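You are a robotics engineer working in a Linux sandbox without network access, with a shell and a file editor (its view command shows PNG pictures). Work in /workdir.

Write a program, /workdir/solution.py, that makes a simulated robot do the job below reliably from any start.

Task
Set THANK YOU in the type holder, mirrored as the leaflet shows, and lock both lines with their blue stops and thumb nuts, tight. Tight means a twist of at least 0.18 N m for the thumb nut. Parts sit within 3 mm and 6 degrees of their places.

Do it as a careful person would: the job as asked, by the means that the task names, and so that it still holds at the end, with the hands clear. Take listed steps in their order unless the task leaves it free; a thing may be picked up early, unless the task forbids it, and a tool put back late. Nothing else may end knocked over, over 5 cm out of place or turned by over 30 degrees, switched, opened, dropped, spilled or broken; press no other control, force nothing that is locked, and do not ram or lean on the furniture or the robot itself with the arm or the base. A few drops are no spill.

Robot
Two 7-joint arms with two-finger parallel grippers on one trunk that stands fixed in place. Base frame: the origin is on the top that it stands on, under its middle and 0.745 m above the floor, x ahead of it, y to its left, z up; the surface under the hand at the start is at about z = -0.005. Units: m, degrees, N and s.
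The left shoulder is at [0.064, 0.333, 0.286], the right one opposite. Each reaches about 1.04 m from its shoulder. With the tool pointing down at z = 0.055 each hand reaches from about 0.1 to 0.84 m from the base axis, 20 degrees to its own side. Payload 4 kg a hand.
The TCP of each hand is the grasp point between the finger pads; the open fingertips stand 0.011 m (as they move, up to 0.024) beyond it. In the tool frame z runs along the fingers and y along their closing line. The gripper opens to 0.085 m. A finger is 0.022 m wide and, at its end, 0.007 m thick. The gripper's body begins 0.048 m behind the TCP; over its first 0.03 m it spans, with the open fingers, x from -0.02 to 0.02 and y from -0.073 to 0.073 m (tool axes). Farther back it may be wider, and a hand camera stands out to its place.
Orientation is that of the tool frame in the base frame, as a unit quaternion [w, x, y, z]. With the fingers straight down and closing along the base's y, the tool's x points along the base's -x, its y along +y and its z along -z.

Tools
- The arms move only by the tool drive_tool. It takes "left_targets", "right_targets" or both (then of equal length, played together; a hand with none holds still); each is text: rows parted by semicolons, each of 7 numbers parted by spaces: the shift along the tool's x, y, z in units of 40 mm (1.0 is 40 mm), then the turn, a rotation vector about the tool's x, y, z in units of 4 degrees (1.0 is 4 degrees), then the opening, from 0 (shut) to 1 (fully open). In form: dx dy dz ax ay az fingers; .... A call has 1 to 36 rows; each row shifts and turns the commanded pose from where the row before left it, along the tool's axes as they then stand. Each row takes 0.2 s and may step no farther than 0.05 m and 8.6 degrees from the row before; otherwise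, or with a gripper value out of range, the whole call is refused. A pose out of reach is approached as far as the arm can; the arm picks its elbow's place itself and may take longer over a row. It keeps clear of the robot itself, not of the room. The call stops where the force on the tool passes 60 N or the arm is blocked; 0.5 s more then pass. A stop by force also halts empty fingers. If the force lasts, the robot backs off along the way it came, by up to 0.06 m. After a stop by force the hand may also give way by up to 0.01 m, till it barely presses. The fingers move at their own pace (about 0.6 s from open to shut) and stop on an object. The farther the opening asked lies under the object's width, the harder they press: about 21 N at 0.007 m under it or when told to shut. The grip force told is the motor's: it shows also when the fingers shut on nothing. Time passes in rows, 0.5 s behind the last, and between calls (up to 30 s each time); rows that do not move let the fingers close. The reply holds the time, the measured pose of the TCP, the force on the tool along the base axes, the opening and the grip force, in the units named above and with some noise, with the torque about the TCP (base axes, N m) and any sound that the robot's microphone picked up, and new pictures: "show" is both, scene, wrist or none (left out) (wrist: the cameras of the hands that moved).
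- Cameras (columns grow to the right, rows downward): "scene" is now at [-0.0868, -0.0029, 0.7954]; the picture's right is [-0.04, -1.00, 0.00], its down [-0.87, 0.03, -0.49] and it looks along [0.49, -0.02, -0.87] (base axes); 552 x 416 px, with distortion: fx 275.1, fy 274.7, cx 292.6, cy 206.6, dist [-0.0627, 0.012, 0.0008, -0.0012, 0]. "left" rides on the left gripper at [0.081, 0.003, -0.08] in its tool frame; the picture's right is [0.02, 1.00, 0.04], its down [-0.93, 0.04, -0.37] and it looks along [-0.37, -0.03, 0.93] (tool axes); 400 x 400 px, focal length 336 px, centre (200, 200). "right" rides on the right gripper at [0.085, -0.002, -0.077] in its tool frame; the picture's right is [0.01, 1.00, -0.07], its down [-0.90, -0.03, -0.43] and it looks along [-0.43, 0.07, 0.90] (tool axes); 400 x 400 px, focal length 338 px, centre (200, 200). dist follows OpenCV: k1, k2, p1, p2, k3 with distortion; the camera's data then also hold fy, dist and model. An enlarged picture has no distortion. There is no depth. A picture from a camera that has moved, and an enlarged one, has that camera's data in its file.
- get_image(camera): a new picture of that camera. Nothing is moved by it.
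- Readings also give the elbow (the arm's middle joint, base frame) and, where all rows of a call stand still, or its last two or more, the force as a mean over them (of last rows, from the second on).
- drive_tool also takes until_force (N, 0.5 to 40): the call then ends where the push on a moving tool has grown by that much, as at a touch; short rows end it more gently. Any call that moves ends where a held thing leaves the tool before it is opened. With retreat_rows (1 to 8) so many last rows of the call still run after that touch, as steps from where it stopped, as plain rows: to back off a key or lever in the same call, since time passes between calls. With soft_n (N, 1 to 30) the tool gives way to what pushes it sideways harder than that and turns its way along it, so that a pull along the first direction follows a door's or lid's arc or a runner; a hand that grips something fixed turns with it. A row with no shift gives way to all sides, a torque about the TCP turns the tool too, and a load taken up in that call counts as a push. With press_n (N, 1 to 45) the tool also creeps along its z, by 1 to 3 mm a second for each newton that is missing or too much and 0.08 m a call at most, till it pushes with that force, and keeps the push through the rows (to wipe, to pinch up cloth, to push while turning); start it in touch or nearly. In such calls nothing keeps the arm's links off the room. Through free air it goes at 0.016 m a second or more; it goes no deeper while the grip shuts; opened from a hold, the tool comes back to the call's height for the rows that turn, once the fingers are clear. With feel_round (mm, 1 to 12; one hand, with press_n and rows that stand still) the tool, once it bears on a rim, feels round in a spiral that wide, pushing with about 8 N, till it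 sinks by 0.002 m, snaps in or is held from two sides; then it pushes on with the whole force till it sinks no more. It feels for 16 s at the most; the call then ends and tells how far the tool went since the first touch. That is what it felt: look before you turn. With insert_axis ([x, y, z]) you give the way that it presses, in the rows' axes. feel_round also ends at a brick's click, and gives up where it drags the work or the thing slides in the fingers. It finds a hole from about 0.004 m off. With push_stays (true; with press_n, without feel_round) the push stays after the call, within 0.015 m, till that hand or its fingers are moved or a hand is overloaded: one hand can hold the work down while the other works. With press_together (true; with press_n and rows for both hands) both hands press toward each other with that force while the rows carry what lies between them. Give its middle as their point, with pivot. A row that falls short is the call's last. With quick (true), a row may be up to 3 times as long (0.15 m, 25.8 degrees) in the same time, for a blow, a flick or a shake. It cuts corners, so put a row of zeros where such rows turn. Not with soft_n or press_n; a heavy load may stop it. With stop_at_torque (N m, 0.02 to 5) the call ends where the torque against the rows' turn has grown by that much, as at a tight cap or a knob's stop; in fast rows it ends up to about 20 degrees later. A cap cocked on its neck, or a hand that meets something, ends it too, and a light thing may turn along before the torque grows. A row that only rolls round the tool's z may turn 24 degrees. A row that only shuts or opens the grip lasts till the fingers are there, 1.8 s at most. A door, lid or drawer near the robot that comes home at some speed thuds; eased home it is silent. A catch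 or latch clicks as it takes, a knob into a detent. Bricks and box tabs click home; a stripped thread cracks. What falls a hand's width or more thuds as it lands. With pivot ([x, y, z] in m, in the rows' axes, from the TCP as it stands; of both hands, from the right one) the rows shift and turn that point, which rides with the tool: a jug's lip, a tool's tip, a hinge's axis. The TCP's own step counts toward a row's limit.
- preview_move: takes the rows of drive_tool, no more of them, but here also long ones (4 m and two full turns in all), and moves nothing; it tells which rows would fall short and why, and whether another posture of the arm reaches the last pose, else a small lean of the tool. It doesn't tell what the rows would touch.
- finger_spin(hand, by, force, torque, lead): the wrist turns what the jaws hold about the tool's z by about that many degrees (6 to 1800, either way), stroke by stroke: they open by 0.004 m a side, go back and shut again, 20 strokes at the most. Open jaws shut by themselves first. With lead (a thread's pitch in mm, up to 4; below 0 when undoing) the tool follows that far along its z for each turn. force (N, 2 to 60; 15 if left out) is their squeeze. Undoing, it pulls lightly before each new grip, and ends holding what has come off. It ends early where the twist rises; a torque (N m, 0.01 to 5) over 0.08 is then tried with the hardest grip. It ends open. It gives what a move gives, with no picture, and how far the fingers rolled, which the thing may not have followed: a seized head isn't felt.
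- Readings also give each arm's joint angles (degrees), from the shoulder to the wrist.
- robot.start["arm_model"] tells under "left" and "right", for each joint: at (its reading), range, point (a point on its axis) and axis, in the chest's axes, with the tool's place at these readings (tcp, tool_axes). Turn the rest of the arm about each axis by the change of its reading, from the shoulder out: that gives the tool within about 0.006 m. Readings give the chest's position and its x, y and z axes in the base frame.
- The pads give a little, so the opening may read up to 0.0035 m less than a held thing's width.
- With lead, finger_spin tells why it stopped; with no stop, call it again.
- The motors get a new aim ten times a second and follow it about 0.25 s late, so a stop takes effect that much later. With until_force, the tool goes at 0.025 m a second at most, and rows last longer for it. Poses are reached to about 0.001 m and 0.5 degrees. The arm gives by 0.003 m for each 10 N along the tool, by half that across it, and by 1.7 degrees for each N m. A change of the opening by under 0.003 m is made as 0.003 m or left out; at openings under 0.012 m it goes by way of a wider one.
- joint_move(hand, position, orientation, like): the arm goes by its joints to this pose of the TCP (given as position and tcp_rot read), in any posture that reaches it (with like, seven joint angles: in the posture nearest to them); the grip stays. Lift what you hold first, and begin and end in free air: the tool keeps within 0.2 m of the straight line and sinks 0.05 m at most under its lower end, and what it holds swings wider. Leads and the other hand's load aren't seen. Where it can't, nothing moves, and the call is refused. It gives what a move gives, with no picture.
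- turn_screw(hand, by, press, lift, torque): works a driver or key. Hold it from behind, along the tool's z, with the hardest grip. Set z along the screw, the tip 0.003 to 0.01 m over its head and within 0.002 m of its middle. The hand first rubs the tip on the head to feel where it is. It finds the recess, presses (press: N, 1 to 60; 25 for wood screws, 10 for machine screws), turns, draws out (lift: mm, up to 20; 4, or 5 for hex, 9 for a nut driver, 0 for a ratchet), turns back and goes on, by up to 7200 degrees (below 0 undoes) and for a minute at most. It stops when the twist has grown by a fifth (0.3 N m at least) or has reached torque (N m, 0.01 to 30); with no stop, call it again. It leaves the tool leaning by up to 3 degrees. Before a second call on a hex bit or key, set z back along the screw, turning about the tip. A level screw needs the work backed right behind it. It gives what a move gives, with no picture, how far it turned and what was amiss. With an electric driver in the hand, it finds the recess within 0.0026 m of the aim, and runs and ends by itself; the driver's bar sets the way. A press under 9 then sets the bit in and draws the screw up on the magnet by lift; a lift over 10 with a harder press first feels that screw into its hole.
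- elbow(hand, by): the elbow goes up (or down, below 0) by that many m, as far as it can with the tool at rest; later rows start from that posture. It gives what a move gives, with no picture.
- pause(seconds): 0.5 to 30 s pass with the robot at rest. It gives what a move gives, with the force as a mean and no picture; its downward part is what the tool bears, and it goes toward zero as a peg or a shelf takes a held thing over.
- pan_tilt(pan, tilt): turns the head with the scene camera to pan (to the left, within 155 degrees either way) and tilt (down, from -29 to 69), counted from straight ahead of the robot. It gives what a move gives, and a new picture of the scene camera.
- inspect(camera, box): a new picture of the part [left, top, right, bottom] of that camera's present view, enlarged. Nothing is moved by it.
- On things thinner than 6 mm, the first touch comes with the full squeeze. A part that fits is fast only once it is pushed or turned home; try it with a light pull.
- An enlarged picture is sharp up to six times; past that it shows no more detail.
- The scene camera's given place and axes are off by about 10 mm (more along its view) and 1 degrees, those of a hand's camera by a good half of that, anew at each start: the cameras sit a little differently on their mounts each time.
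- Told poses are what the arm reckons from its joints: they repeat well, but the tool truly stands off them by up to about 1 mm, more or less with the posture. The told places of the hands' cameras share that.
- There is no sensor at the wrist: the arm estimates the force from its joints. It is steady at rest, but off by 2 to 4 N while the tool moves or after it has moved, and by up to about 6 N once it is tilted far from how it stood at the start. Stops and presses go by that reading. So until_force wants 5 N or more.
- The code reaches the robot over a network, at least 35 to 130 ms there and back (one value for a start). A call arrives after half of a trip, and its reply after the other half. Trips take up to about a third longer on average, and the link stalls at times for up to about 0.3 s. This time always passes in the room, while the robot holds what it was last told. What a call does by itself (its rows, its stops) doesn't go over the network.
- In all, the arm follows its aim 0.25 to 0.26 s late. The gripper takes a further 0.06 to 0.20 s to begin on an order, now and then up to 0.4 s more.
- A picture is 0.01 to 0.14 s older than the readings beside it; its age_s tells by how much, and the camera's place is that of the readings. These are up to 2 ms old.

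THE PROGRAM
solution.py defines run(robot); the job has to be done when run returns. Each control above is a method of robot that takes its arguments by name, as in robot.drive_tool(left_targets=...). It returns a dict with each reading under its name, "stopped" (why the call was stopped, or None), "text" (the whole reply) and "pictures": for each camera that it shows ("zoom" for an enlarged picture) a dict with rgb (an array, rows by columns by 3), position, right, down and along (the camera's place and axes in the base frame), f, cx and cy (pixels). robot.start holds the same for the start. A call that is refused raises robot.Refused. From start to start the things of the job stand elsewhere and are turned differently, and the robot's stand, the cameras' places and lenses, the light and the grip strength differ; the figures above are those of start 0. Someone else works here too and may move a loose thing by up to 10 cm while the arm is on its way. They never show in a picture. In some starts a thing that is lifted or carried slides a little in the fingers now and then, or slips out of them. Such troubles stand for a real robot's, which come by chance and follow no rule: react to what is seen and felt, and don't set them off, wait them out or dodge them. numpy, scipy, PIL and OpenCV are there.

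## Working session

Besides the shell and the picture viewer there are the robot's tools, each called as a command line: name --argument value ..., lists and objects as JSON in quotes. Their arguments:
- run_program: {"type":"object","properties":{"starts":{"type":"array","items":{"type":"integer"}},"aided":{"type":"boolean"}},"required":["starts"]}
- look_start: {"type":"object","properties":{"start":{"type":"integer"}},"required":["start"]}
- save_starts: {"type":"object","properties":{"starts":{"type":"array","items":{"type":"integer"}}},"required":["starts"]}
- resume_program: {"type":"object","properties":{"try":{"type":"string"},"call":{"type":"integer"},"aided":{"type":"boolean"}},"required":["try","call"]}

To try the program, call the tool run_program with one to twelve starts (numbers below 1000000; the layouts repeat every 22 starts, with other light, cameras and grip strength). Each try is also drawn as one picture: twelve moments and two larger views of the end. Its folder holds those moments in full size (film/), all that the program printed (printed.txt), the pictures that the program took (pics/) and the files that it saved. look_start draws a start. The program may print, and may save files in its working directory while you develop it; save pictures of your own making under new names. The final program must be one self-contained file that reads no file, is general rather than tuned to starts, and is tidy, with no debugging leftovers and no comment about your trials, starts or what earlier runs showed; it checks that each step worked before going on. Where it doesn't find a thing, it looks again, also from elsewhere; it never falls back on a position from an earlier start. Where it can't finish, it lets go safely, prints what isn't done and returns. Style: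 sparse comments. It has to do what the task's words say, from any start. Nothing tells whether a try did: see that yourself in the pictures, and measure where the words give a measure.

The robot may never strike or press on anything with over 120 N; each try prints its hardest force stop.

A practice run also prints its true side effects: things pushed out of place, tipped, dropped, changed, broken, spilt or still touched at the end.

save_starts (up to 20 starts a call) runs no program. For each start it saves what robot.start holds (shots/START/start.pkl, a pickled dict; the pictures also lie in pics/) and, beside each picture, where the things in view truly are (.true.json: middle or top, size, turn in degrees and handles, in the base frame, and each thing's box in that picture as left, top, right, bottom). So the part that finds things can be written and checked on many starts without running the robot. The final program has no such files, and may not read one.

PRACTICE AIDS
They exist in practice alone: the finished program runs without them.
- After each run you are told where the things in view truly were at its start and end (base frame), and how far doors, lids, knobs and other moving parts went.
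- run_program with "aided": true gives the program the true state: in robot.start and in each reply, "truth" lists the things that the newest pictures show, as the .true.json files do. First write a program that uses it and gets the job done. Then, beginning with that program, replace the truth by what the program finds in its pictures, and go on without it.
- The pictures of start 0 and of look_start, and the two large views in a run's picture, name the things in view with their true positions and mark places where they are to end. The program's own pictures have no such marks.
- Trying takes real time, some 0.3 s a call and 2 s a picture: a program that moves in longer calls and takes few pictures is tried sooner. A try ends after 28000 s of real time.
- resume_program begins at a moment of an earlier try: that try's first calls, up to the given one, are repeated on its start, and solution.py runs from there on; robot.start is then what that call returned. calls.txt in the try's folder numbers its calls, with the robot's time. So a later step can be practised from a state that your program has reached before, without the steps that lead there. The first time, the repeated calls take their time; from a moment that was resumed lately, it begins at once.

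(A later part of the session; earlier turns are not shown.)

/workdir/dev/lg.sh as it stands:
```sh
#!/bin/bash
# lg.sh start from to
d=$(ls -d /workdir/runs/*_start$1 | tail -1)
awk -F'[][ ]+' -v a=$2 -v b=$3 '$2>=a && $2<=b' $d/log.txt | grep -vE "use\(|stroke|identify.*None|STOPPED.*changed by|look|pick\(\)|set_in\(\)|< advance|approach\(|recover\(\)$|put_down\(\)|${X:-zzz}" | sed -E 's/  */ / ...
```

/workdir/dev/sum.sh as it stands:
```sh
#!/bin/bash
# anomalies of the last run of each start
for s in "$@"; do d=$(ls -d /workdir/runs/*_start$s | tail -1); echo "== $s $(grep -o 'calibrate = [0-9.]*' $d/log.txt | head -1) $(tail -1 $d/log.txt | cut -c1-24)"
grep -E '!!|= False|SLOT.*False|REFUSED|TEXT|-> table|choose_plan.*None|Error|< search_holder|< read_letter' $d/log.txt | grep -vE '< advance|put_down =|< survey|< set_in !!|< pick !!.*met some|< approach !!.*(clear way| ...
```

run_program --starts '[123,182,33,38,29,37,50,61]'

```text
start 123: the program ran to its end; ended at 1440 s after 679 calls; force stops 0; side effects: none; picture: runs/046_start123/film.png
truly, at the start (base frame, m): letter t type middle [0.51, -0.749, 0.003], turned -127.0 degrees; letter h type middle [0.458, -0.398, 0.003], turned 118.0 degrees; letter a type middle [0.284, -0.406, 0.003], turned 128.0 degrees; letter n type middle [0.495, -0.6, 0.011], turned 150.0 degrees; letter k type middle [0.345, -0.507, 0.003], turned -60.0 degrees; letter y type middle [0.596, -0.579, 0.003], turned 169.0 degrees; letter o type middle [0.505, -0.465, 0.003], turned 3.0 degrees; letter u type middle [0.38, -0.716, 0.003], turned -152.0 degrees; short spacing block middle [0.323, -0.542, 0.001], turned 136.0 degrees; end stop middle [0.371, -0.164, 0.001], turned 61.0 degrees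; long spacing block middle [0.29, -0.251, 0.001], turned -67.0 degrees; thumb nut middle [0.303, -0.482, -0.002], turned -159.0 degrees; leaflet middle [0.594, -0.293, 0.115], turned -45.0 degrees; type board middle [0.484, -0.591, -0.004], turned -45.0 degrees
truly, at the end (base frame, m): letter t type middle [0.397, -0.408, 0.015], turned -49.0 degrees; letter h type middle [0.387, -0.396, 0.015], turned 131.0 degrees; letter a type middle [0.375, -0.383, 0.015], turned -49.0 degrees; letter n type middle [0.364, -0.37, 0.015], turned 131.0 degrees; letter k type middle [0.353, -0.358, 0.015], turned -49.0 degrees; letter y type middle [0.351, -0.426, 0.015], turned -49.0 degrees; letter o type middle [0.338, -0.413, 0.015], turned -49.0 degrees; letter u type middle [0.327, -0.4, 0.015], turned -49.0 degrees; short spacing block middle [0.405, -0.417, 0.013], turned 131.0 degrees; end stop middle [0.306, -0.376, 0.013], turned -49.0 degrees; long spacing block middle [0.364, -0.443, 0.013], turned -49.0 degrees; end stop middle [0.331, -0.333, 0.013], turned -50.0 degrees; thumb nut middle [0.298, -0.367, 0.017], turned -95.0 degrees; thumb nut middle [0.324, -0.325, 0.017], turned -107.0 degrees; type board middle [0.484, -0.591, -0.004], turned -45.0 degrees; leaflet middle [0.594, -0.293, 0.115], turned -45.0 degrees
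THANK YOU is set and both lines are locked.

start 182: the program ran to its end; ended at 2285 s after 1028 calls; force stops 0; side effects: none; picture: runs/046_start182/film.png
truly, at the start (base frame, m): letter t type middle [0.264, 0.387, 0.005], turned -84.0 degrees; letter h type middle [0.073, 0.607, 0.005], turned -67.0 degrees; letter a type middle [0.024, 0.544, 0.005], turned -83.0 degrees; letter k type middle [0.314, 0.314, 0.005], turned 16.0 degrees; letter y type middle [0.308, 0.408, 0.005], turned 80.0 degrees; letter o type middle [0.292, 0.591, 0.005], turned -58.0 degrees; end stop middle [0.221, -0.146, 0.003], turned 111.0 degrees; long spacing block middle [0.097, 0.101, 0.003], turned 47.0 degrees; end stop middle [0.067, 0.195, 0.003], turned 166.0 degrees; thumb nut middle [0.313, 0.019, -0.001], turned -28.0 degrees; thumb nut middle [0.212, 0.096, -0.001], turned 99.0 degrees; type board middle [0.167, 0.498, -0.003], turned 95.0 degrees
truly, at the end (base frame, m): letter t type middle [0.118, 0.309, 0.016], turned 95.0 degrees; letter h type middle [0.119, 0.294, 0.016], turned 95.0 degrees; letter a type middle [0.121, 0.277, 0.016], turned 95.0 degrees; letter n type middle [0.122, 0.26, 0.016], turned -85.0 degrees; letter k type middle [0.123, 0.243, 0.016], turned 95.0 degrees; letter y type middle [0.166, 0.296, 0.016], turned 94.0 degrees; letter o type middle [0.168, 0.279, 0.016], turned 94.0 degrees; letter u type middle [0.168, 0.261, 0.016], turned 94.0 degrees; short spacing block middle [0.117, 0.321, 0.014], turned -85.0 degrees; end stop middle [0.171, 0.231, 0.014], turned 94.0 degrees; long spacing block middle [0.164, 0.317, 0.014], turned -86.0 degrees; end stop middle [0.126, 0.211, 0.014], turned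 94.0 degrees; thumb nut middle [0.172, 0.219, 0.018], turned 95.0 degrees; thumb nut middle [0.127, 0.201, 0.018], turned 135.0 degrees
THANK YOU is set and both lines are locked.

start 33: the program ran to its end; ended at 2149 s after 943 calls; force stops 0; side effects: none; picture: runs/046_start33/film.png
truly, at the start (base frame, m): letter t type middle [0.422, -0.593, 0.012], turned 81.0 degrees; letter h type middle [0.5, -0.541, 0.004], turned 106.0 degrees; letter a type middle [0.386, -0.79, 0.004], turned -1.0 degrees; letter n type middle [0.318, -0.304, 0.004], turned -174.0 degrees; letter k type middle [0.274, -0.706, 0.004], turned 75.0 degrees; letter y type middle [0.218, -0.542, 0.004], turned 5.0 degrees; letter o type middle [0.318, -0.36, 0.004], turned 73.0 degrees; letter u type middle [0.189, -0.611, 0.004], turned 49.0 degrees; short spacing block middle [0.026, -0.264, 0.002], turned 59.0 degrees; end stop middle [0.132, -0.278, 0.002], turned -125.0 degrees; end stop middle [0.052, -0.423, 0.002], turned 165.0 degrees; thumb nut middle [0.27, -0.242, -0.001], turned 82.0 degrees; type board middle [0.379, -0.58, -0.003], turned -59.0 degrees; leaflet middle [0.487, -0.284, 0.134], turned -56.0 degrees
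truly, at the end (base frame, m): letter t type middle [0.298, -0.428, 0.016], turned -51.0 degrees; letter h type middle [0.288, -0.415, 0.016], turned 129.0 degrees; letter a type middle [0.278, -0.402, 0.016], turned -51.0 degrees; letter n type middle [0.267, -0.389, 0.016], turned 129.0 degrees; letter k type middle [0.256, -0.376, 0.016], turned -51.0 degrees; letter y type middle [0.251, -0.444, 0.016], turned -51.0 degrees; letter o type middle [0.24, -0.43, 0.016], turned -51.0 degrees; letter u type middle [0.229, -0.417, 0.016], turned -51.0 degrees; short spacing block middle [0.305, -0.437, 0.014], turned -51.0 degrees; end stop middle [0.236, -0.351, 0.014], turned -52.0 degrees; long spacing block middle [0.265, -0.46, 0.014], turned 129.0 degrees; end stop middle [0.209, -0.393, 0.014], turned -51.0 degrees; thumb nut middle [0.229, -0.343, 0.018], turned 24.0 degrees; thumb nut middle [0.202, -0.384, 0.018], turned -31.0 degrees; type board middle [0.379, -0.58, -0.003], turned -59.0 degrees; leaflet middle [-0.202, 0.546, 0.134], turned -51.0 degrees
THANK YOU is set and both lines are locked.

start 38: the program ran to its end; ended at 1631 s after 743 calls; force stops 0; side effects: none; picture: runs/046_start38/film.png
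truly, at the start (base frame, m): letter t type middle [0.327, -0.504, 0.007], turned -140.0 degrees; letter h type middle [0.58, -0.624, 0.007], turned -28.0 degrees; letter a type middle [0.253, -0.462, 0.007], turned -118.0 degrees; letter n type middle [0.325, -0.451, 0.007], turned -68.0 degrees; letter k type middle [0.399, -0.612, 0.007], turned 172.0 degrees; letter y type middle [0.122, -0.233, 0.007], turned -28.0 degrees; letter o type middle [0.54, -0.445, 0.014], turned -93.0 degrees; letter u type middle [0.399, -0.667, 0.007], turned 148.0 degrees; short spacing block middle [0.206, -0.329, 0.005], turned 33.0 degrees; end stop middle [0.024, -0.246, 0.005], turned -121.0 degrees; long spacing block middle [0.355, -0.237, 0.005], turned -71.0 degrees; end stop middle [0.17, -0.372, 0.005], turned 156.0 degrees; thumb nut middle [0.205, -0.146, 0.001], turned 47.0 degrees; leaflet middle [0.519, -0.123, 0.12], turned -37.0 degrees; type board middle [0.492, -0.487, 0.0], turned -38.0 degrees
truly, at the end (base frame, m): letter t type middle [0.362, -0.333, 0.018], turned -42.0 degrees; letter h type middle [0.351, -0.323, 0.018], turned -42.0 degrees; letter a type middle [0.339, -0.312, 0.018], turned -42.0 degrees; letter n type middle [0.327, -0.301, 0.018], turned -42.0 degrees; letter k type middle [0.315, -0.291, 0.018], turned -42.0 degrees; letter y type middle [0.32, -0.355, 0.018], turned -42.0 degrees; letter o type middle [0.308, -0.344, 0.018], turned -42.0 degrees; letter u type middle [0.296, -0.333, 0.018], turned -42.0 degrees; short spacing block middle [0.371, -0.34, 0.016], turned -42.0 degrees; end stop middle [0.274, -0.313, 0.016], turned -43.0 degrees; long spacing block middle [0.335, -0.368, 0.016], turned -42.0 degrees; end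 stop middle [0.294, -0.271, 0.016], turned -42.0 degrees; thumb nut middle [0.285, -0.263, 0.02], turned -22.0 degrees; thumb nut middle [0.266, -0.306, 0.02], turned -128.0 degrees; leaflet middle [0.519, -0.123, 0.12], turned -37.0 degrees
THANK YOU is set and both lines are locked.

start 29: the program ran to its end; ended at 1573 s after 717 calls; force stops 0; side effects: none; picture: runs/046_start29/film.png
truly, at the start (base frame, m): letter t type middle [0.422, -0.694, 0.003], turned -68.0 degrees; letter h type middle [0.552, -0.449, 0.003], turned -36.0 degrees; letter a type middle [0.457, -0.57, 0.011], turned 166.0 degrees; letter n type middle [0.558, -0.601, 0.011], turned 158.0 degrees; letter k type middle [0.64, -0.504, 0.003], turned 153.0 degrees; letter y type middle [0.514, -0.397, 0.003], turned 7.0 degrees; letter o type middle [0.205, -0.386, 0.003], turned 149.0 degrees; letter u type middle [0.301, -0.477, 0.003], turned 20.0 degrees; end stop middle [0.351, -0.257, 0.001], turned -40.0 degrees; long spacing block middle [0.208, -0.186, 0.001], turned -79.0 degrees; end stop middle [0.067, -0.191, 0.001], turned 160.0 degrees; thumb nut middle [0.15, -0.328, -0.002], turned -164.0 degrees; type board middle [0.487, -0.554, -0.004], turned -59.0 degrees; leaflet middle [0.555, -0.186, 0.135], turned -53.0 degrees
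truly, at the end (base frame, m): letter t type middle [0.389, -0.367, 0.015], turned -39.0 degrees; letter h type middle [0.377, -0.357, 0.015], turned -39.0 degrees; letter a type middle [0.363, -0.346, 0.015], turned -39.0 degrees; letter n type middle [0.349, -0.335, 0.015], turned 141.0 degrees; letter k type middle [0.337, -0.325, 0.015], turned -39.0 degrees; letter y type middle [0.345, -0.394, 0.015], turned -39.0 degrees; letter o type middle [0.331, -0.383, 0.015], turned 141.0 degrees; letter u type middle [0.318, -0.371, 0.015], turned -39.0 degrees; short spacing block middle [0.398, -0.375, 0.013], turned -39.0 degrees; end stop middle [0.311, -0.305, 0.013], turned -40.0 degrees; long spacing block middle [0.363, -0.407, 0.013], turned 141.0 degrees; end stop middle [0.292, -0.351, 0.013], turned -39.0 degrees; thumb nut middle [0.302, -0.297, 0.017], turned 141.0 degrees; thumb nut middle [0.284, -0.344, 0.017], turned 60.0 degrees
THANK YOU is set and both lines are locked.

start 37: the program ran to its end; ended at 1480 s after 704 calls; force stops 0; side effects: none; picture: runs/046_start37/film.png
truly, at the start (base frame, m): letter t type middle [0.657, -0.637, 0.008], turned 42.0 degrees; letter h type middle [0.349, -0.727, 0.008], turned -52.0 degrees; letter a type middle [0.618, -0.614, 0.008], turned 97.0 degrees; letter n type middle [0.266, -0.28, 0.008], turned -28.0 degrees; letter y type middle [0.545, -0.595, 0.008], turned -159.0 degrees; letter o type middle [0.397, -0.62, 0.016], turned -141.0 degrees; letter u type middle [0.333, -0.61, 0.008], turned -160.0 degrees; short spacing block middle [0.238, -0.632, 0.006], turned 10.0 degrees; long spacing block middle [0.34, -0.53, 0.006], turned 20.0 degrees; end stop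 middle [0.053, -0.167, 0.006], turned 138.0 degrees; thumb nut middle [0.221, -0.352, 0.003], turned -13.0 degrees; leaflet middle [0.537, -0.301, 0.122], turned -42.0 degrees; type board middle [0.472, -0.646, 0.001], turned -51.0 degrees
truly, at the end (base frame, m): letter t type middle [0.398, -0.467, 0.019], turned -45.0 degrees; letter h type middle [0.388, -0.456, 0.019], turned -46.0 degrees; letter a type middle [0.377, -0.445, 0.019], turned -46.0 degrees; letter n type middle [0.365, -0.433, 0.019], turned -46.0 degrees; letter k type middle [0.354, -0.422, 0.019], turned -46.0 degrees; letter y type middle [0.356, -0.487, 0.019], turned -45.0 degrees; letter o type middle [0.344, -0.475, 0.019], turned 135.0 degrees; letter u type middle [0.333, -0.463, 0.019], turned -45.0 degrees; short spacing block middle [0.407, -0.475, 0.017], turned -45.0 degrees; end stop middle [0.333, -0.401, 0.017], turned -46.0 degrees; long spacing block middle [0.37, -0.501, 0.017], turned -45.0 degrees; end stop middle [0.312, -0.442, 0.017], turned -46.0 degrees; thumb nut middle [0.326, -0.393, 0.021], turned -64.0 degrees; thumb nut middle [0.304, -0.435, 0.021], turned 3.0 degrees
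THANK YOU is set and both lines are locked.

start 50: the program ran to its end; ended at 3035 s after 1478 calls; force stops 0; side effects: none; picture: runs/046_start50/film.png
truly, at the start (base frame, m): letter t type middle [0.264, 0.387, 0.005], turned -84.0 degrees; letter h type middle [0.073, 0.607, 0.005], turned -67.0 degrees; letter a type middle [0.023, 0.544, 0.005], turned -83.0 degrees; letter k type middle [0.314, 0.314, 0.005], turned 16.0 degrees; letter y type middle [0.308, 0.408, 0.005], turned 80.0 degrees; letter o type middle [0.292, 0.591, 0.005], turned -58.0 degrees; short spacing block middle [0.251, 0.181, 0.003], turned -116.0 degrees; end stop middle [0.221, -0.146, 0.003], turned 111.0 degrees; long spacing block middle [0.097, 0.101, 0.003], turned 47.0 degrees; end stop middle [0.066, 0.195, 0.003], turned 166.0 degrees; thumb nut middle [0.313, 0.019, -0.001], turned -28.0 degrees; thumb nut middle [0.212, 0.097, -0.001], turned 99.0 degrees; type board middle [0.167, 0.498, -0.003], turned 95.0 degrees
truly, at the end (base frame, m): letter t type middle [0.118, 0.309, 0.016], turned 95.0 degrees; letter h type middle [0.119, 0.294, 0.016], turned 95.0 degrees; letter a type middle [0.121, 0.277, 0.016], turned 95.0 degrees; letter n type middle [0.122, 0.26, 0.016], turned -85.0 degrees; letter k type middle [0.124, 0.244, 0.016], turned 95.0 degrees; letter y type middle [0.166, 0.296, 0.016], turned 94.0 degrees; letter o type middle [0.167, 0.279, 0.016], turned 94.0 degrees; letter u type middle [0.168, 0.261, 0.016], turned 94.0 degrees; end stop middle [0.171, 0.231, 0.014], turned 94.0 degrees; long spacing block middle [0.165, 0.317, 0.014], turned -86.0 degrees; end stop middle [0.126, 0.212, 0.014], turned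 94.0 degrees; thumb nut middle [0.172, 0.219, 0.018], turned 62.0 degrees; thumb nut middle [0.127, 0.201, 0.018], turned 139.0 degrees
THANK YOU is set and both lines are locked.

start 61: the program ran to its end; ended at 2108 s after 950 calls; force stops 0; side effects: none; picture: runs/046_start61/film.png
truly, at the start (base frame, m): 
truly, at the end (base frame, m): letter t type middle [0.39, -0.446, 0.015], turned -47.0 degrees; letter h type middle [0.379, -0.435, 0.015], turned 133.0 degrees; letter a type middle [0.367, -0.422, 0.015], turned -46.0 degrees; letter n type middle [0.355, -0.409, 0.015], turned -46.0 degrees; letter k type middle [0.344, -0.397, 0.015], turned -46.0 degrees; letter y type middle [0.344, -0.467, 0.015], turned -47.0 degrees; letter o type middle [0.331, -0.454, 0.015], turned -46.0 degrees; letter u type middle [0.319, -0.441, 0.015], turned -46.0 degrees; end stop middle [0.297, -0.417, 0.013], turned -47.0 degrees; long spacing block middle [0.359, -0.482, 0.013], turned -47.0 degrees; end stop middle [0.321, -0.373, 0.013], turned -47.0 degrees; thumb nut middle [0.313, -0.365, 0.017], turned 177.0 degrees; thumb nut middle [0.289, -0.409, 0.017], turned 48.0 degrees
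THANK YOU is set and both lines are locked.
```

```bash
cd /workdir && N=14 dev/sum.sh 123 182 33 38 29 37 50 61; grep -h "calibrate" runs/046_*/log.txt | grep "=" | cut -c1-170
```

```text
== 123 calibrate = 0.9606 [ 679   1440s] cpu 230.1
[ 155] choose_plan(the A 1) = <plan right c28 lean10 -> table [ 0.287 -0.047 0.003]> 
[ 310] choose_plan(the stop 2) = <plan right c43 lean10 -> table [ 0.287 -0.047 0.001]> 
[ 673] SLOT the long 2 view673 False [ 0.71 -0.75] dz0.0 a0.9 s0.50 short0.0
[ 673] SLOT the T 1 view673 False [0.43 0.36] dz0.0 a0.0 s0.59 short0.0
[ 673] SLOT the H 1 view673 False [0.75 0.26] dz-0.0 a0.2 s0.50 short0.0
[ 673] SLOT the A 1 view673 False [-0.71 0.27] dz0.0 a0.1 s0.47 short0.0
[ 673] SLOT the N 1 view673 False [0.43 0.28] dz0.0 a0.6 s0.54 short0.0
[ 673] SLOT the K 1 view673 False [0.32 0.18] dz-0.0 a1.0 s0.47 short0.0
[ 673] SLOT the Y 2 view673 False [0.4 0.58] dz0.0 a1.4 s0.48 short0.0
[ 673] SLOT the O 2 view673 False [0.42 0.04] dz-0.0 a0.2 s0.44 short0.0
[ 673] SLOT the U 2 view673 False [ 0.04 -0.36] dz-0.0 a1.2 s0.50 short0.0
== 182 calibrate = 0.951 [1028   2285s] cpu 515.5
[ 8] look([0.142 0.252 0.012], [0.48, 0.52], 0.04) = False 
[ 126] travel !! there is no clear way
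[ 137] < recover = False 
[ 157] choose_plan(the T 1) = <plan right c24 lean10 -> table [0.336 0.149 0.005]> 
[ 192] choose_plan(the H 1) = <plan left c40 lean0 -> table [ 0.356 -0.111 0.005]> 
[ 226] travel !! the held thing left the tool
[ 226] < put_down !! the held thing left the tool
[ 232] < read_letter = <U [160.7 413.9 13.1] yaw58.4 tilt0 s0.72 m75> 
[ 256] SLOT the H 1 view256 False [ 3.9 -0.17] dz0.0 a0.3 s0.95 short48.0
[ 258] SLOT the H 1 view258 False [-0.49 -0.02] dz-0.0 a0.8 s0.46 short48.0
[ 260] SLOT the H 1 view260 False [ 1.89 -0.23] dz0.0 a0.7 s0.57 short48.0
[ 262] SLOT the H 1 view262 False [ 1.85 -0.07] dz0.0 a0.0 s0.53 short48.0
[ 264] SLOT the H 1 view264 False [ 2.1 -0.23] dz0.0 a1.8 s0.56 short48.0
[ 266] SLOT the H 1 view266 False [-0.56 -0.29] dz0.0 a2.3 s0.57 short48.0
== 33 calibrate = 0.9565 [ 943   2149s] cpu 322.7
[ 120] choose_plan(the short 1) = <plan right c63 lean40 -> table [0.211 0.056 0.003]> 
[ 184] < read_letter = <T [ 423.5 -593.3 12.4] yaw81.3 tilt0 s1.00 m82> 
[ 192] < pick !! the held thing left the tool
[ 196] < read_letter = <A [ 387. -789.6 4.4] yaw-1.2 tilt0 s1.00 m113> 
[ 202] < read_letter = <T [ 460.9 -562.5 1.2] yaw-51.4 tilt90 s0.95 m87> 
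[ 202] choose_plan(the T 1) = <plan right c180 lean90 -> table [ 0.251 -0.014 0.001]> 
[ 211] travel !! the held thing left the tool
[ 211] < put_down !! the held thing left the tool
[ 218] < read_letter = <T [ 282.4 -275.8 1.2] yaw-46.1 tilt90 s0.90 m78> 
[ 218] choose_plan(the T 1) = <plan left c105 lean50 -> table [ 0.251 -0.014 0.004]> 
[ 253] < put_down !! the held thing left the tool
[ 274] travel !! the held thing left the tool
[ 289] < pick !! the held thing left the tool
[ 377] travel !! the left arm fell short
== 38 calibrate = 0.9075 [ 743   1631s] cpu 273.2
[ 81] choose_plan(the short 1) = <plan right c39 lean30 -> table [0.201 0.013 0.005]> 
[ 214] < read_letter = <K [ 399.9 -611.1 6.3] yaw172.4 tilt0 s0.98 m108> 
[ 234] choose_plan(the Y 2) = <plan right c37 lean30 -> table [0.201 0.013 0.006]> 
[ 309] choose_plan(the stop 1) = <plan right c43 lean30 -> table [ 0.471 -0.707 0.005]> 
[ 340] choose_plan(the stop 2) = <plan right c64 lean40 -> table [ 0.471 -0.707 0.005]> 
[ 562] choose_plan(the nut 2) = <plan left c65 lean20 -> table [ 0.121 -0.157 0.002]> 
[ 570] travel !! there is no clear way
[ 570] < put_down !! there is no clear way
[ 578] < recover = False 
== 29 calibrate = 0.9757 [ 717   1573s] cpu 300.0
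[ 96] < pick !! the short is not between the fingers
[ 321] choose_plan(the stop 2) = <plan left c43 lean0 -> table [0.216 0.003 0.002]> 
[ 351] < pick !! the stop is not between the fingers
[ 537] TEXT left hand out of reach, approached as far as the arm can: row 5 (row 5: the arm would meet the rob
[ 537] reach_in !! the fingers met something
[ 546] TEXT left hand out of reach, approached as far as the arm can: row 2 (row 2: the arm would meet the rob
[ 546] reach_in !! the fingers met something
== 37 calibrate = 0.9059 [ 704   1480s] cpu 199.7
[ 289] choose_plan(the stop 2) = <plan left c50 lean10 -> table [ 0.238 -0.017 0.007]> 
[ 518] choose_plan(the nut 2) = <plan right c62 lean20 -> table [ 0.308 -0.067 0.004]> 
== 50 calibrate = 0.9507 [1478   3035s] cpu 647.4
[ 109] travel !! there is no clear way
[ 109] travel !! there is no clear way
[ 205] < approach !! the nut is not as it was
[ 213] < pick !! the nut is not between the fingers
[ 220] < approach !! the nut is not as it was
[ 249] travel !! there is no clear way
[ 260] < recover = False 
[ 280] choose_plan(the T 1) = <plan right c23 lean10 -> table [0.326 0.16 0.005]> 
[ 315] choose_plan(the H 1) = <plan left c40 lean0 -> table [ 0.356 -0.12 0.005]> 
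[ 317] travel !! the right arm fell short
[ 317] < use !! the right arm fell short
[ 318] choose_plan(the H 1) = <plan left c40 lean0 -> table [ 0.356 -0.12 0.005]> 
[ 437] < recover = False 
[ 439] < set_in = False 
== 61 calibrate = 0.979 [ 950   2108s] cpu 483.2
[ 138] choose_plan(the long 2) = <plan right c50 lean30 -> table [ 0.421 -0.758 0.002]> 
[ 183] choose_plan(the T 1) = <plan right c43 lean30 -> table [ 0.421 -0.758 0.003]> 
[ 202] < approach !! the T is not as it was
[ 361] choose_plan(the stop 1) = <plan right c59 lean40 -> table [ 0.311 -0.668 0.002]> 
[ 392] choose_plan(the stop 2) = <plan left c48 lean0 -> table [ 0.161 -0.018 0.002]> 
[ 418] < approach !! the stop is not as it was
[ 477] < recover = False 
[ 479] SLOT the U 2 view479 False [-2.67 1.41] dz-0.0 a1.2 s0.36 short0.0
[ 481] SLOT the U 2 view481 False [-0.14 1.12] dz-0.0 a0.6 s0.41 short0.0
[ 483] SLOT the U 2 view483 False [-0.37 0.09] dz-0.0 a0.3 s0.32 short0.0
[ 491] < approach !! the U is not as it was
[ 508] < search_holder = False 
[ 523] choose_plan(the U 2) = <plan right c34 lean20 -> table [ 0.311 -0.648 0.003]> 
[ 527] choose_plan(the U 2) = <plan right c37 lean20 -> table [ 0.311 -0.648 0.003]> 
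[  35     86s] < calibrate = 0.9606 fix[-6.8  4.8  1.9] [ 0.13 -0.53 -0.41] holder pose[ 389.1 -436.5    9.6]h-48.3l0.0 (11.7s)
[  35     77s] < calibrate = 0.951 fix[ 3.8 -0.6 -4.9] [-0.35 -0.39  0.37] holder pose[140.4 327.9  12. ]h94.2l0.0 (10.6s)
[ 217    490s]     < calibrate = 0.951 fix[-8.3 -0.6  5.7] [-0.46 -0.04 -0.36] holder pose[140.5 327.1  11.3]h94.4l0.0 (12.9s)
[  35     90s] < calibrate = 0.9757 fix[-1.8 -4.2 -0.8] [ 0.25  0.12 -0.62] holder pose[ 387.8 -396.5   10.4]h-38.6l0.0 (12.4s)
[ 343    683s]     < calibrate = 0.9757 fix[ 9.8 -2.6 -0.8] [0.7  0.4  0.45] holder pose[ 387.2 -396.8   10.1]h-39.1l0.0 (14.4s)
[  37    100s] < calibrate = 0.9565 fix[ 0.   0.6 -4. ] [-0.31  0.06 -0.55] holder pose[ 290.3 -455.2   11.4]h-50.9l0.0 (12.0s)
[ 240    523s]     < calibrate = 0.9565 fix[ 3.3  6.  11. ] [ 0.21 -0.27 -0.04] holder pose[ 289.9 -454.7   11.1]h-50.7l0.0 (14.2s)
[  35     85s] < calibrate = 0.9059 fix[-1.4 -1.6  2.9] [-0.1  -0.09  0.13] holder pose[ 393.7 -493.7   14.7]h-45.5l0.0 (11.8s)
[ 311    590s]     < calibrate = 0.9059 fix[1.4 2.2 6.4] [ 0.03  0.09 -0.9 ] holder pose[ 395.1 -493.9   14.3]h-44.9l0.0 (13.2s)
[  35     92s] < calibrate = 0.9075 fix[-6.7 -2.6  9.5] [-1.09  0.51 -0.13] holder pose[ 359.4 -359.4   13. ]h-42.0l0.0 (11.6s)
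[ 421    880s]     < calibrate = 0.9075 fix[ 0.5 -5.5  0.4] [0.27 0.08 0.32] holder pose[ 358.7 -360.7   13.3]h-42.2l0.0 (13.5s)
[  35     83s] < calibrate = 0.9507 fix[  6.4   2.9 -10.5] [-0.13 -0.28  0.47] holder pose[140.7 328.7  12.2]h93.9l0.0 (11.6s)
[ 340    765s]     < calibrate = 0.9507 fix[-2.2 -8.2 11. ] [ 0.11 -0.03  0.29] holder pose[139.7 327.6  11.7]h94.6l0.0 (12.8s)
[  35     85s] < calibrate = 0.979 fix[2.  2.  6.9] [0.39 0.26 0.27] holder pose[ 385.4 -475.4   10.5]h-46.3l0.0 (11.8s)
[ 413    827s]     < calibrate = 0.979 fix[-0.4 -7.   5.7] [-0.19  0.31 -0.27] holder pose[ 385.4 -474.8    9.6]h-46.3l0.0 (14.1s)
```

View /workdir/runs/046_start33/film.png

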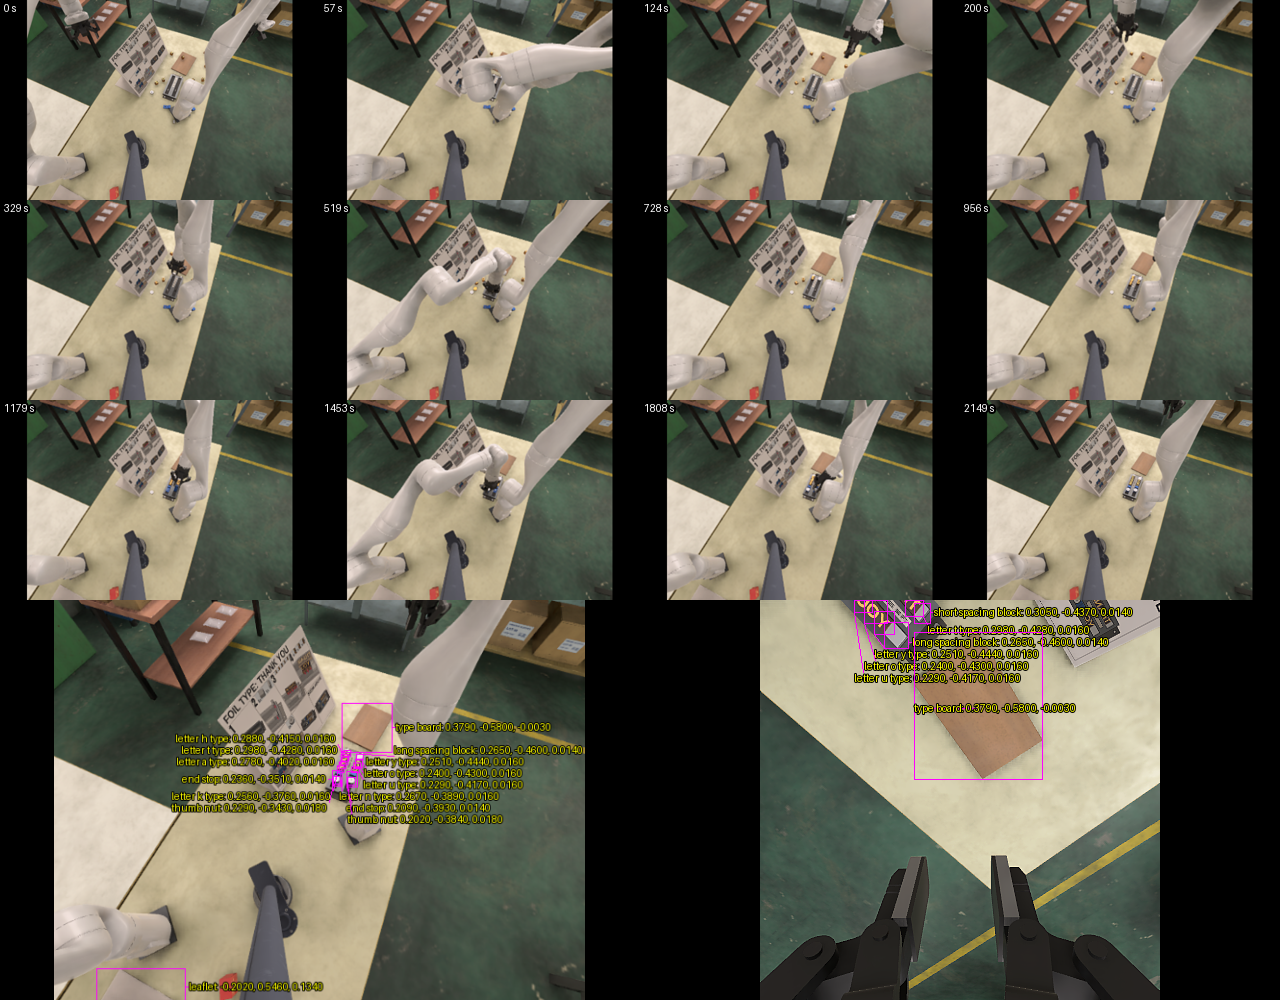

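```bash
cd /workdir && for s in 50 61; do grep "SLOT the short" runs/046_start$s/log.txt | tail -3 | cut -c1-150; done; N=45 W=170 dev/lg.sh 50 100 260
```

```text
[1042   2167s]   SLOT the short spacing block of line 1 view1042 True [ 0.24 -0.25] dz0.0 a0.1 s0.96 short0.0
[1078   2238s]   SLOT the short spacing block of line 1 view1078 True [ 0.18 -0.19] dz0.0 a0.2 s0.95 short0.0
[1474   3023s]   SLOT the short spacing block of line 1 view1474 True [ 0.16 -0.24] dz0.0 a0.1 s0.94 short0.0
[ 361    692s]   SLOT the short spacing block of line 1 view361 True [ 0.2  -0.28] dz0.0 a0.1 s0.99 short0.0
[ 590   1311s]   SLOT the short spacing block of line 1 view590 True [ 0.21 -0.26] dz-0.0 a0.3 s0.99 short0.0
[ 946   2096s]   SLOT the short spacing block of line 1 view946 True [ 0.19 -0.11] dz-0.0 a0.1 s0.99 short0.0
[ 100] travel([142.3 467.6 213.9]h-44.2l42.0)  j[ 71 64 1 32 -41 69 -105] 
[ 107] id = <Y [-259.9 815. 5.1] yaw46.8 tilt90 s0.63 m31 illegible> 
[ 108] id = <A [ 20.8 545.5 5.3] yaw-83.6 tilt0 s0.99 m122> 
[ 109] id = <H [ 71.1 608.7 5.3] yaw113.1 tilt0 s0.92 m107> 
[ 109] travel([ 46.6 -150.1 320.8]h-13.3l0.0) !! there is no clear way
[ 109] travel([ 44.1 -136.2 320.8]h6.7l0.0) !! there is no clear way
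[ 110] travel([ 97.6 -110.6 307.3]h-33.6l14.0)  j[ 81 -2 10 110 -6 84 -104] 
[ 116] id = <stop [ 218.9 -146.6 3.9] yaw110.8 tilt0 s0.99 m96> 
[ 117] travel([186. 323.6 277.4]h14.3l28.0)  j[ 70 43 5 55 -30 74 -49] 
[ 120] id = <short [-241.2 788.9 3.9] yaw48.1 tilt0 s0.75 m32> 
[ 122] id = <U [158.2 415.2 13.3] yaw-122.4 tilt180 s0.99 m67 illegible> 
[ 125] id = <T [ 74.7 605.2 6.9] yaw112.9 tilt15 s0.66 m55> 
[ 126] id = <nut [183.8 282.8 18.4] yaw-174.1 tilt71 s0.71 m28> 
[ 128] id = <nut [184.9 266.3 18.4] yaw-179.7 tilt71 s0.74 m30> 
[ 130] travel([131.9 456.2 251.4]h53.2l42.0)  j[ 69 60 -9 34 -32 68 -9] 
[ 137] id = <A [ 21.8 544.3 5.3] yaw-83.8 tilt0 s0.99 m121> 
[ 138] id = <H [ 71.9 607.6 5.3] yaw113.2 tilt0 s0.95 m119> 
[ 139] id = <A [ 21.8 544.3 5.3] yaw-83.7 tilt0 s0.99 m121> 
[ 140] travel([149.6 3.6 311.1]h29.5l14.0)  j[ 65 2 2 105 -14 69 -29] 
[ 144] id = <long [ 98.8 100.8 5.1] yaw46.0 tilt90 s0.74 m51> 
[ 146] id = <nut [211.6 96.1 0.6] yaw24.0 tilt0 s0.86 m78> 
[ 148] id = <stop [ 67.7 195.6 3.9] yaw165.3 tilt0 s0.97 m164> 
[ 149] travel([171.1 -2.9 304.3]h29.6l14.0)  j[ 63 10 4 97 -13 80 -28] 
[ 153] id = <long [ 97.7 102. 3.9] yaw46.1 tilt0 s0.99 m97> 
[ 156] travel([136.7 89.1 302.9]h15.3l14.0)  j[ 74 20 5 85 -15 81 -51] 
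[ 160] id = <long [ 96. 101.8 3.9] yaw46.4 tilt0 s0.99 m99> 
[ 161] id = <long [ 96.1 101.8 3.9] yaw46.4 tilt0 s0.99 m98> 
[ 163] id = <stop [ 66.6 195.3 3.9] yaw165.4 tilt0 s0.92 m139> 
[ 164] travel([241.1 311.9 282.4]h28.4l28.0)  j[ 62 45 1 51 -28 77 -31] 
[ 167] id = <T [262.9 387.2 5.3] yaw-84.3 tilt0 s0.94 m97> 
[ 170] id = <K [311.6 313.5 5.3] yaw15.2 tilt0 s0.97 m107> 
[ 171] id = <K [311.6 313.5 5.3] yaw15.0 tilt0 s0.98 m108> 
[ 174] travel([385. 258.1 321.2]h20.2l14.0)  j[ 68 43 14 42 -7 82 -37] 
[ 179] id = <nut [310.1 22.6 0.6] yaw12.0 tilt0 s0.86 m84> 
[ 180] id = <K [312.5 316.6 5.3] yaw15.1 tilt0 s0.95 m117> 
[ 182] travel([219.2 283.1 302.2]h5.8l14.0)  j[ 70 58 8 16 -21 112 -67] 
[ 192] id = <T [263.5 386.9 5.3] yaw-84.4 tilt0 s0.94 m97> 
[ 193] id = <long [ 93.7 102.7 3.9] yaw46.5 tilt0 s0.93 m83> 
[ 194] id = <stop [ 64.3 196.5 3.9] yaw165.6 tilt0 s0.99 m166> 
[ 196] id = <short [106.1 372.6 1.7] yaw-151.9 tilt99 s0.75 m32> 
[ 197] travel([ 462.6 -207.7 320.8]h-39.1l0.0)  j[ 38 16 29 87 -8 79 -48] 
[ 201] id = <stop [ 221.8 -142.7 3.9] yaw111.1 tilt0 s0.98 m122> 
[ 201] < survey = False 
[ 201] advance(the short of line 1)
[ 201] find(short, None) = <short [249.9 183.1 3.9] yaw63.1 tilt0 s0.95 m62> 
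```

```bash
cd /workdir && S=15 N=60 dev/sum.sh 50; S=15 N=40 dev/sum.sh 182 61 33
```

```text
== 50 calibrate = 0.9507 [1478   3035s] cpu 647.4
[ 491] < recover = False 
[ 493] < set_in = False 
[ 545] < recover = False 
[ 547] < set_in = False 
[ 599] < recover = False 
[ 601] < set_in = False 
[ 651] < approach !! the N is not as it was
[ 657] < approach !! the N is not as it was
[ 667] < read_letter = <U [158.2 415.2 13.3] yaw-122.4 tilt180 s0.99 m67 illegible> 
[ 667] choose_plan(the N 1) = <plan left c216 lean140 -> table [0.126 0.72 0.005]> 
[ 685] < read_letter = <U [124.6 720.9 5.1] yaw79.9 tilt90 s0.89 m73> 
[ 732] < recover = False 
[ 787] < recover = False 
[ 789] < set_in = False 
[ 835] choose_plan(the K 1) = <plan left c23 lean10 -> table [0.256 0.72 0.005]> 
[ 906] < recover = False 
[ 908] < set_in = False 
[ 957] choose_plan(the O 2) = <plan left c38 lean0 -> table [ 0.356 -0.12 0.005]> 
[ 997] choose_plan(the U 2) = <plan left c86 lean40 -> table [ 0.356 -0.12 0.005]> 
== 182 calibrate = 0.951 [1028   2285s] cpu 515.5
[ 268] SLOT the H 1 view268 False [ 0.11 -0.15] dz0.0 a0.3 s0.47 short48.0
[ 268] < set_in = False 
[ 297] travel !! the held thing left the tool
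[ 305] < search_holder = True 
[ 345] choose_plan(the K 1) = <plan left c22 lean10 -> table [0.226 0.719 0.005]> 
[ 354] travel !! the held thing left the tool
[ 354] < put_down !! the held thing left the tool
[ 407] choose_plan(the O 2) = <plan left c38 lean0 -> table [ 0.356 -0.111 0.005]> 
[ 418] < pick !! the O is not between the fingers
[ 425] < approach !! the O is not as it was
[ 451] choose_plan(the U 2) = <plan right c36 lean20 -> table [0.336 0.149 0.005]> 
[ 460] < approach !! the U is not as it was
[ 473] < read_letter = <N [159.6 414.3 13.1] yaw58.0 tilt180 s1.00 m54 illegible> 
[ 473] choose_plan(the U 2) = <plan right c207 lean130 -> table [0.336 0.149 0.005]> 
[ 490] < read_letter = <U [335.5 149.1 4.8] yaw59.2 tilt90 s0.87 m77> 
[ 490] choose_plan(the U 2) = <plan right c77 lean60 -> table [ 0.356 -0.111 0.005]> 
[ 792] travel !! the held thing left the tool
== 61 calibrate = 0.979 [ 950   2108s] cpu 483.2
[ 542] < approach !! the U is not as it was
[ 567] < set_in = False 
== 33 calibrate = 0.9565 [ 943   2149s] cpu 322.7
[ 377] < use !! the left arm fell short
[ 458] choose_plan(the stop 1) = <plan left c70 lean10 -> table [0.321 0.026 0.003]> 
[ 496] choose_plan(the stop 2) = <plan right c132 lean30 -> table [0.171 0.016 0.003]> 
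```

```bash
cd /workdir && N=60 W=170 X='travel\(' dev/lg.sh 50 385 445; N=30 W=170 X='travel\(' dev/lg.sh 50 600 650
```

```text
[ 388] id = <A [ 22.9 548.1 5.3] yaw-83.0 tilt0 s0.91 m199> 
[ 388] < approach = <A [ 22.9 548.1 5.3] yaw-83.0 tilt0 s0.99 m121> 
[ 390] reach_in([ 21. 563.1 30.6]h97.0l40.0)  at [ 21. 563. 30.5]h97.3l40.1 F[ 0.6 -0.2 -1.6] open31.6 
[ 392] < pick  at [ 21.2 563.4 70.3]h97.0l40.0 F[ 1.3 1.5 -1.4] open20.4 
[ 396] check_hold() = view396 grip [-15.9 0.1 25.3]h180.0l44.2 
[ 398] lower([125.5 212.9 40.6]h-85.4l44.2, False) = 0.02241 at [126. 212.6 63. ]h-85.3l43.9 F[ 2.4 -2.7 0.3] open20.4 
[ 401] check_hold() = view401 grip [-14.5 0.3 26. ]h-180.0l38.7 
[ 403] lower([125.5 213.1 41.1]h-85.4l38.7, False) = 0.02338 at [125.7 213.4 64.5]h-85.1l38.9 F[ 2.5 -1.2 -2. ] open20.4 
[ 406] check_hold() = view406 grip [-14.2 0.1 26. ]h-180.0l37.7 
[ 408] lower([125.5 215.4 41.3]h-85.4l37.7, False) = 0.02368 at [125.1 215.1 65. ]h-85.6l37.6 F[ 2. -1. -1.2] open20.4 
[ 411] check_hold() = view411 grip [-14.2 0.2 26. ]h-179.9l37.6 
[ 413] lower([124.5 214.2 41.2]h-85.4l37.6, False) = 0.02387 at [124.2 213.8 65.1]h-85.4l37.5 F[ 1.8 -1.4 -0.8] open20.4 
[ 416] check_hold() = view416 grip [-14.2 -0.2 26.1]h-179.9l37.5 
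[ 418] lower([126.7 214. 41.3]h-85.4l37.5, False) = 0.02337 at [126.7 213.8 64.7]h-85.6l37.7 F[ 4.3 -0.8 -0.8] open20.4 
[ 421] check_hold() = view421 grip [-14.1 -0.4 26.4]h-179.9l37.4 
[ 423] lower([125.9 211.8 41.6]h-85.3l37.4, False) = 0.02261 at [126. 211.1 64.2]h-85.9l37.4 F[ 2.6 -0.3 -1.7] open20.4 
[ 426] check_hold() = view426 grip [-13.7 0.1 26.1]h-179.9l35.9 
[ 428] lower([125.2 217.3 41.4]h-85.4l35.9, False) = 0.02351 at [125.4 217.2 64.9]h-85.4l36.1 F[ 1.6 -2.3 -2. ] open20.4 
[ 433] check_hold() = view433 grip [-13.8 0.1 26.3]h-180.0l36.2 
[ 435] lower([179. -15.5 31.6]h20.0l36.2, True) = -0.0008349 at [178.1 -15.6 30.8]h20.0l36.3 F[1.4 0.2 1.1] open20.4 
[ 437] < put_down = False 
[ 437] < recover = False 
[ 437] audit([the short of line 1, the T of line 1, the H of line 1])
[ 439] SLOT the short of line 1 view439 True [-0.53 -0.02] dz0.0 a0.1 s0.93 short48.0
[ 439] SLOT the T of line 1 view439 True [-0.41 -0.22] dz-0.0 a0.7 s0.79 short48.0
[ 439] SLOT the H of line 1 view439 True [-0.81 0.1 ] dz0.0 a0.3 s0.87 short48.0
[ 439] < audit = True 
[ 439] < set_in = False 
[ 439] advance(the A of line 1)
[ 439] find(A, None) = <A [166.1 -20.2 5.3] yaw-160.0 tilt0 s0.99 m121> 
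[ 439] choose_plan(the A of line 1) = <plan left c65 grip[-15.2 0. 25.3] lean40 -> the A of line 1> 
[ 443] id = <A [165.3 -20.3 5.3] yaw-160.1 tilt0 s0.95 m204> 
[ 443] < approach = <A [165.3 -20.3 5.3] yaw-160.1 tilt0 s0.99 m121> 
[ 445] reach_in([179.6 -15.1 30.6]h19.9l40.0)  at [179.5 -14.9 30.8]h19.7l39.9 F[ 2.1 0. -0.6] open31.6 
[ 601] SLOT the short of line 1 view601 True [-0.33 0.05] dz0.0 a0.2 s0.95 short48.0
[ 601] SLOT the T of line 1 view601 True [-0.55 -0.23] dz-0.0 a0.5 s0.91 short48.0
[ 601] SLOT the H of line 1 view601 True [-0.38 0.08] dz0.0 a0.9 s0.82 short48.0
[ 601] < audit = True 
[ 601] < set_in = False 
[ 601] advance(the A of line 1)
[ 601] find(A, None) = <A [166.1 -20.2 5.3] yaw-160.0 tilt0 s0.99 m121> 
[ 601] choose_plan(the A of line 1) = <plan left c65 grip[-15.2 0. 25.3] lean40 -> the A of line 1> 
[ 605] id = <A [166. -20.2 5.3] yaw-159.8 tilt0 s0.95 m203> 
[ 605] < approach = <A [166. -20.2 5.3] yaw-159.8 tilt0 s0.99 m121> 
[ 607] reach_in([180.3 -14.9 30.6]h20.2l40.0)  at [180.2 -16.1 30.8]h20.0l40.1 F[ 1.9 1.4 -1.6] open31.6 
[ 609] < pick  at [180.9 -15.9 70.7]h20.5l39.9 F[ 2.2 1.7 -1.8] open20.4 
[ 612] check_hold() = view612 grip [-17.5 0.3 24.7]h180.0l49.3 
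[ 614] lower([125.5 211.4 39.9]h-85.4l49.3, False) = 0.021 at [125.6 210.7 60.9]h-85.1l49.1 F[ 3.9 -0.6 -0.6] open20.4 
[ 617] check_hold() = view617 grip [-16.4 0.6 25. ]h179.9l44.2 
[ 619] lower([125.8 209.2 40.5]h-85.4l44.2, False) = 0.02203 at [125.6 208.9 62.5]h-85.4l44.1 F[ 2.2 0.1 -2.6] open20.4 
[ 622] check_hold() = view622 grip [-14.9 0.4 26.1]h179.9l38.8 
[ 624] lower([125.1 214.8 41.3]h-85.5l38.8, False) = 0.02178 at [125.4 214.7 63.1]h-85.5l39.0 F[ 1.8 0. -2.5] open20.4 
[ 627] check_hold() = view627 grip [-13.6 0.2 26.1]h179.9l33.6 
[ 629] lower([124.4 214.1 41.3]h-85.5l33.6, False) = 0.02289 at [124.2 214.2 64.2]h-85.9l33.6 F[ 2.9 -1. -1.9] open20.4 
[ 632] check_hold() = view632 grip [-12.9 -0. 26.4]h179.9l31.1 
[ 634] lower([126.6 214.5 41.6]h-85.5l31.1, False) = 0.02387 at [126.6 214.7 65.5]h-85.8l30.7 F[ 2.3 0.3 -0.4] open20.4 
[ 637] check_hold() = view637 grip [-12.7 -0.1 26.5]h180.0l30.4 
[ 639] lower([125.7 212.5 41.8]h-85.5l30.4, False) = 0.001441 at [126.1 212.9 43.2]h-85.7l30.4 F[ 2. -2.4 -0.7] open20.4 
[ 643] close_line([121.5 265.1 41.8]h-85.5l30.4, [-0.0798 0.9968 0. ])  at [121.7 260.8 42.3]h-85.7l30.6 F[2.8 0. 4.5] open20.4 
[ 646] SLOT the A of line 1 view646 True [-0.31 0.2 ] dz0.0 a0.4 s0.90 short0.0
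[ 646] < set_in = True 
[ 646] advance(the N of line 1)
[ 646] find(N, None) = <N [294.2 592.2 5.3] yaw120.9 tilt0 s1.00 m38> 
[ 646] choose_plan(the N of line 1) = <plan left c57 grip[17.6 0. 24.4] lean30 -> the N of line 1> 
```

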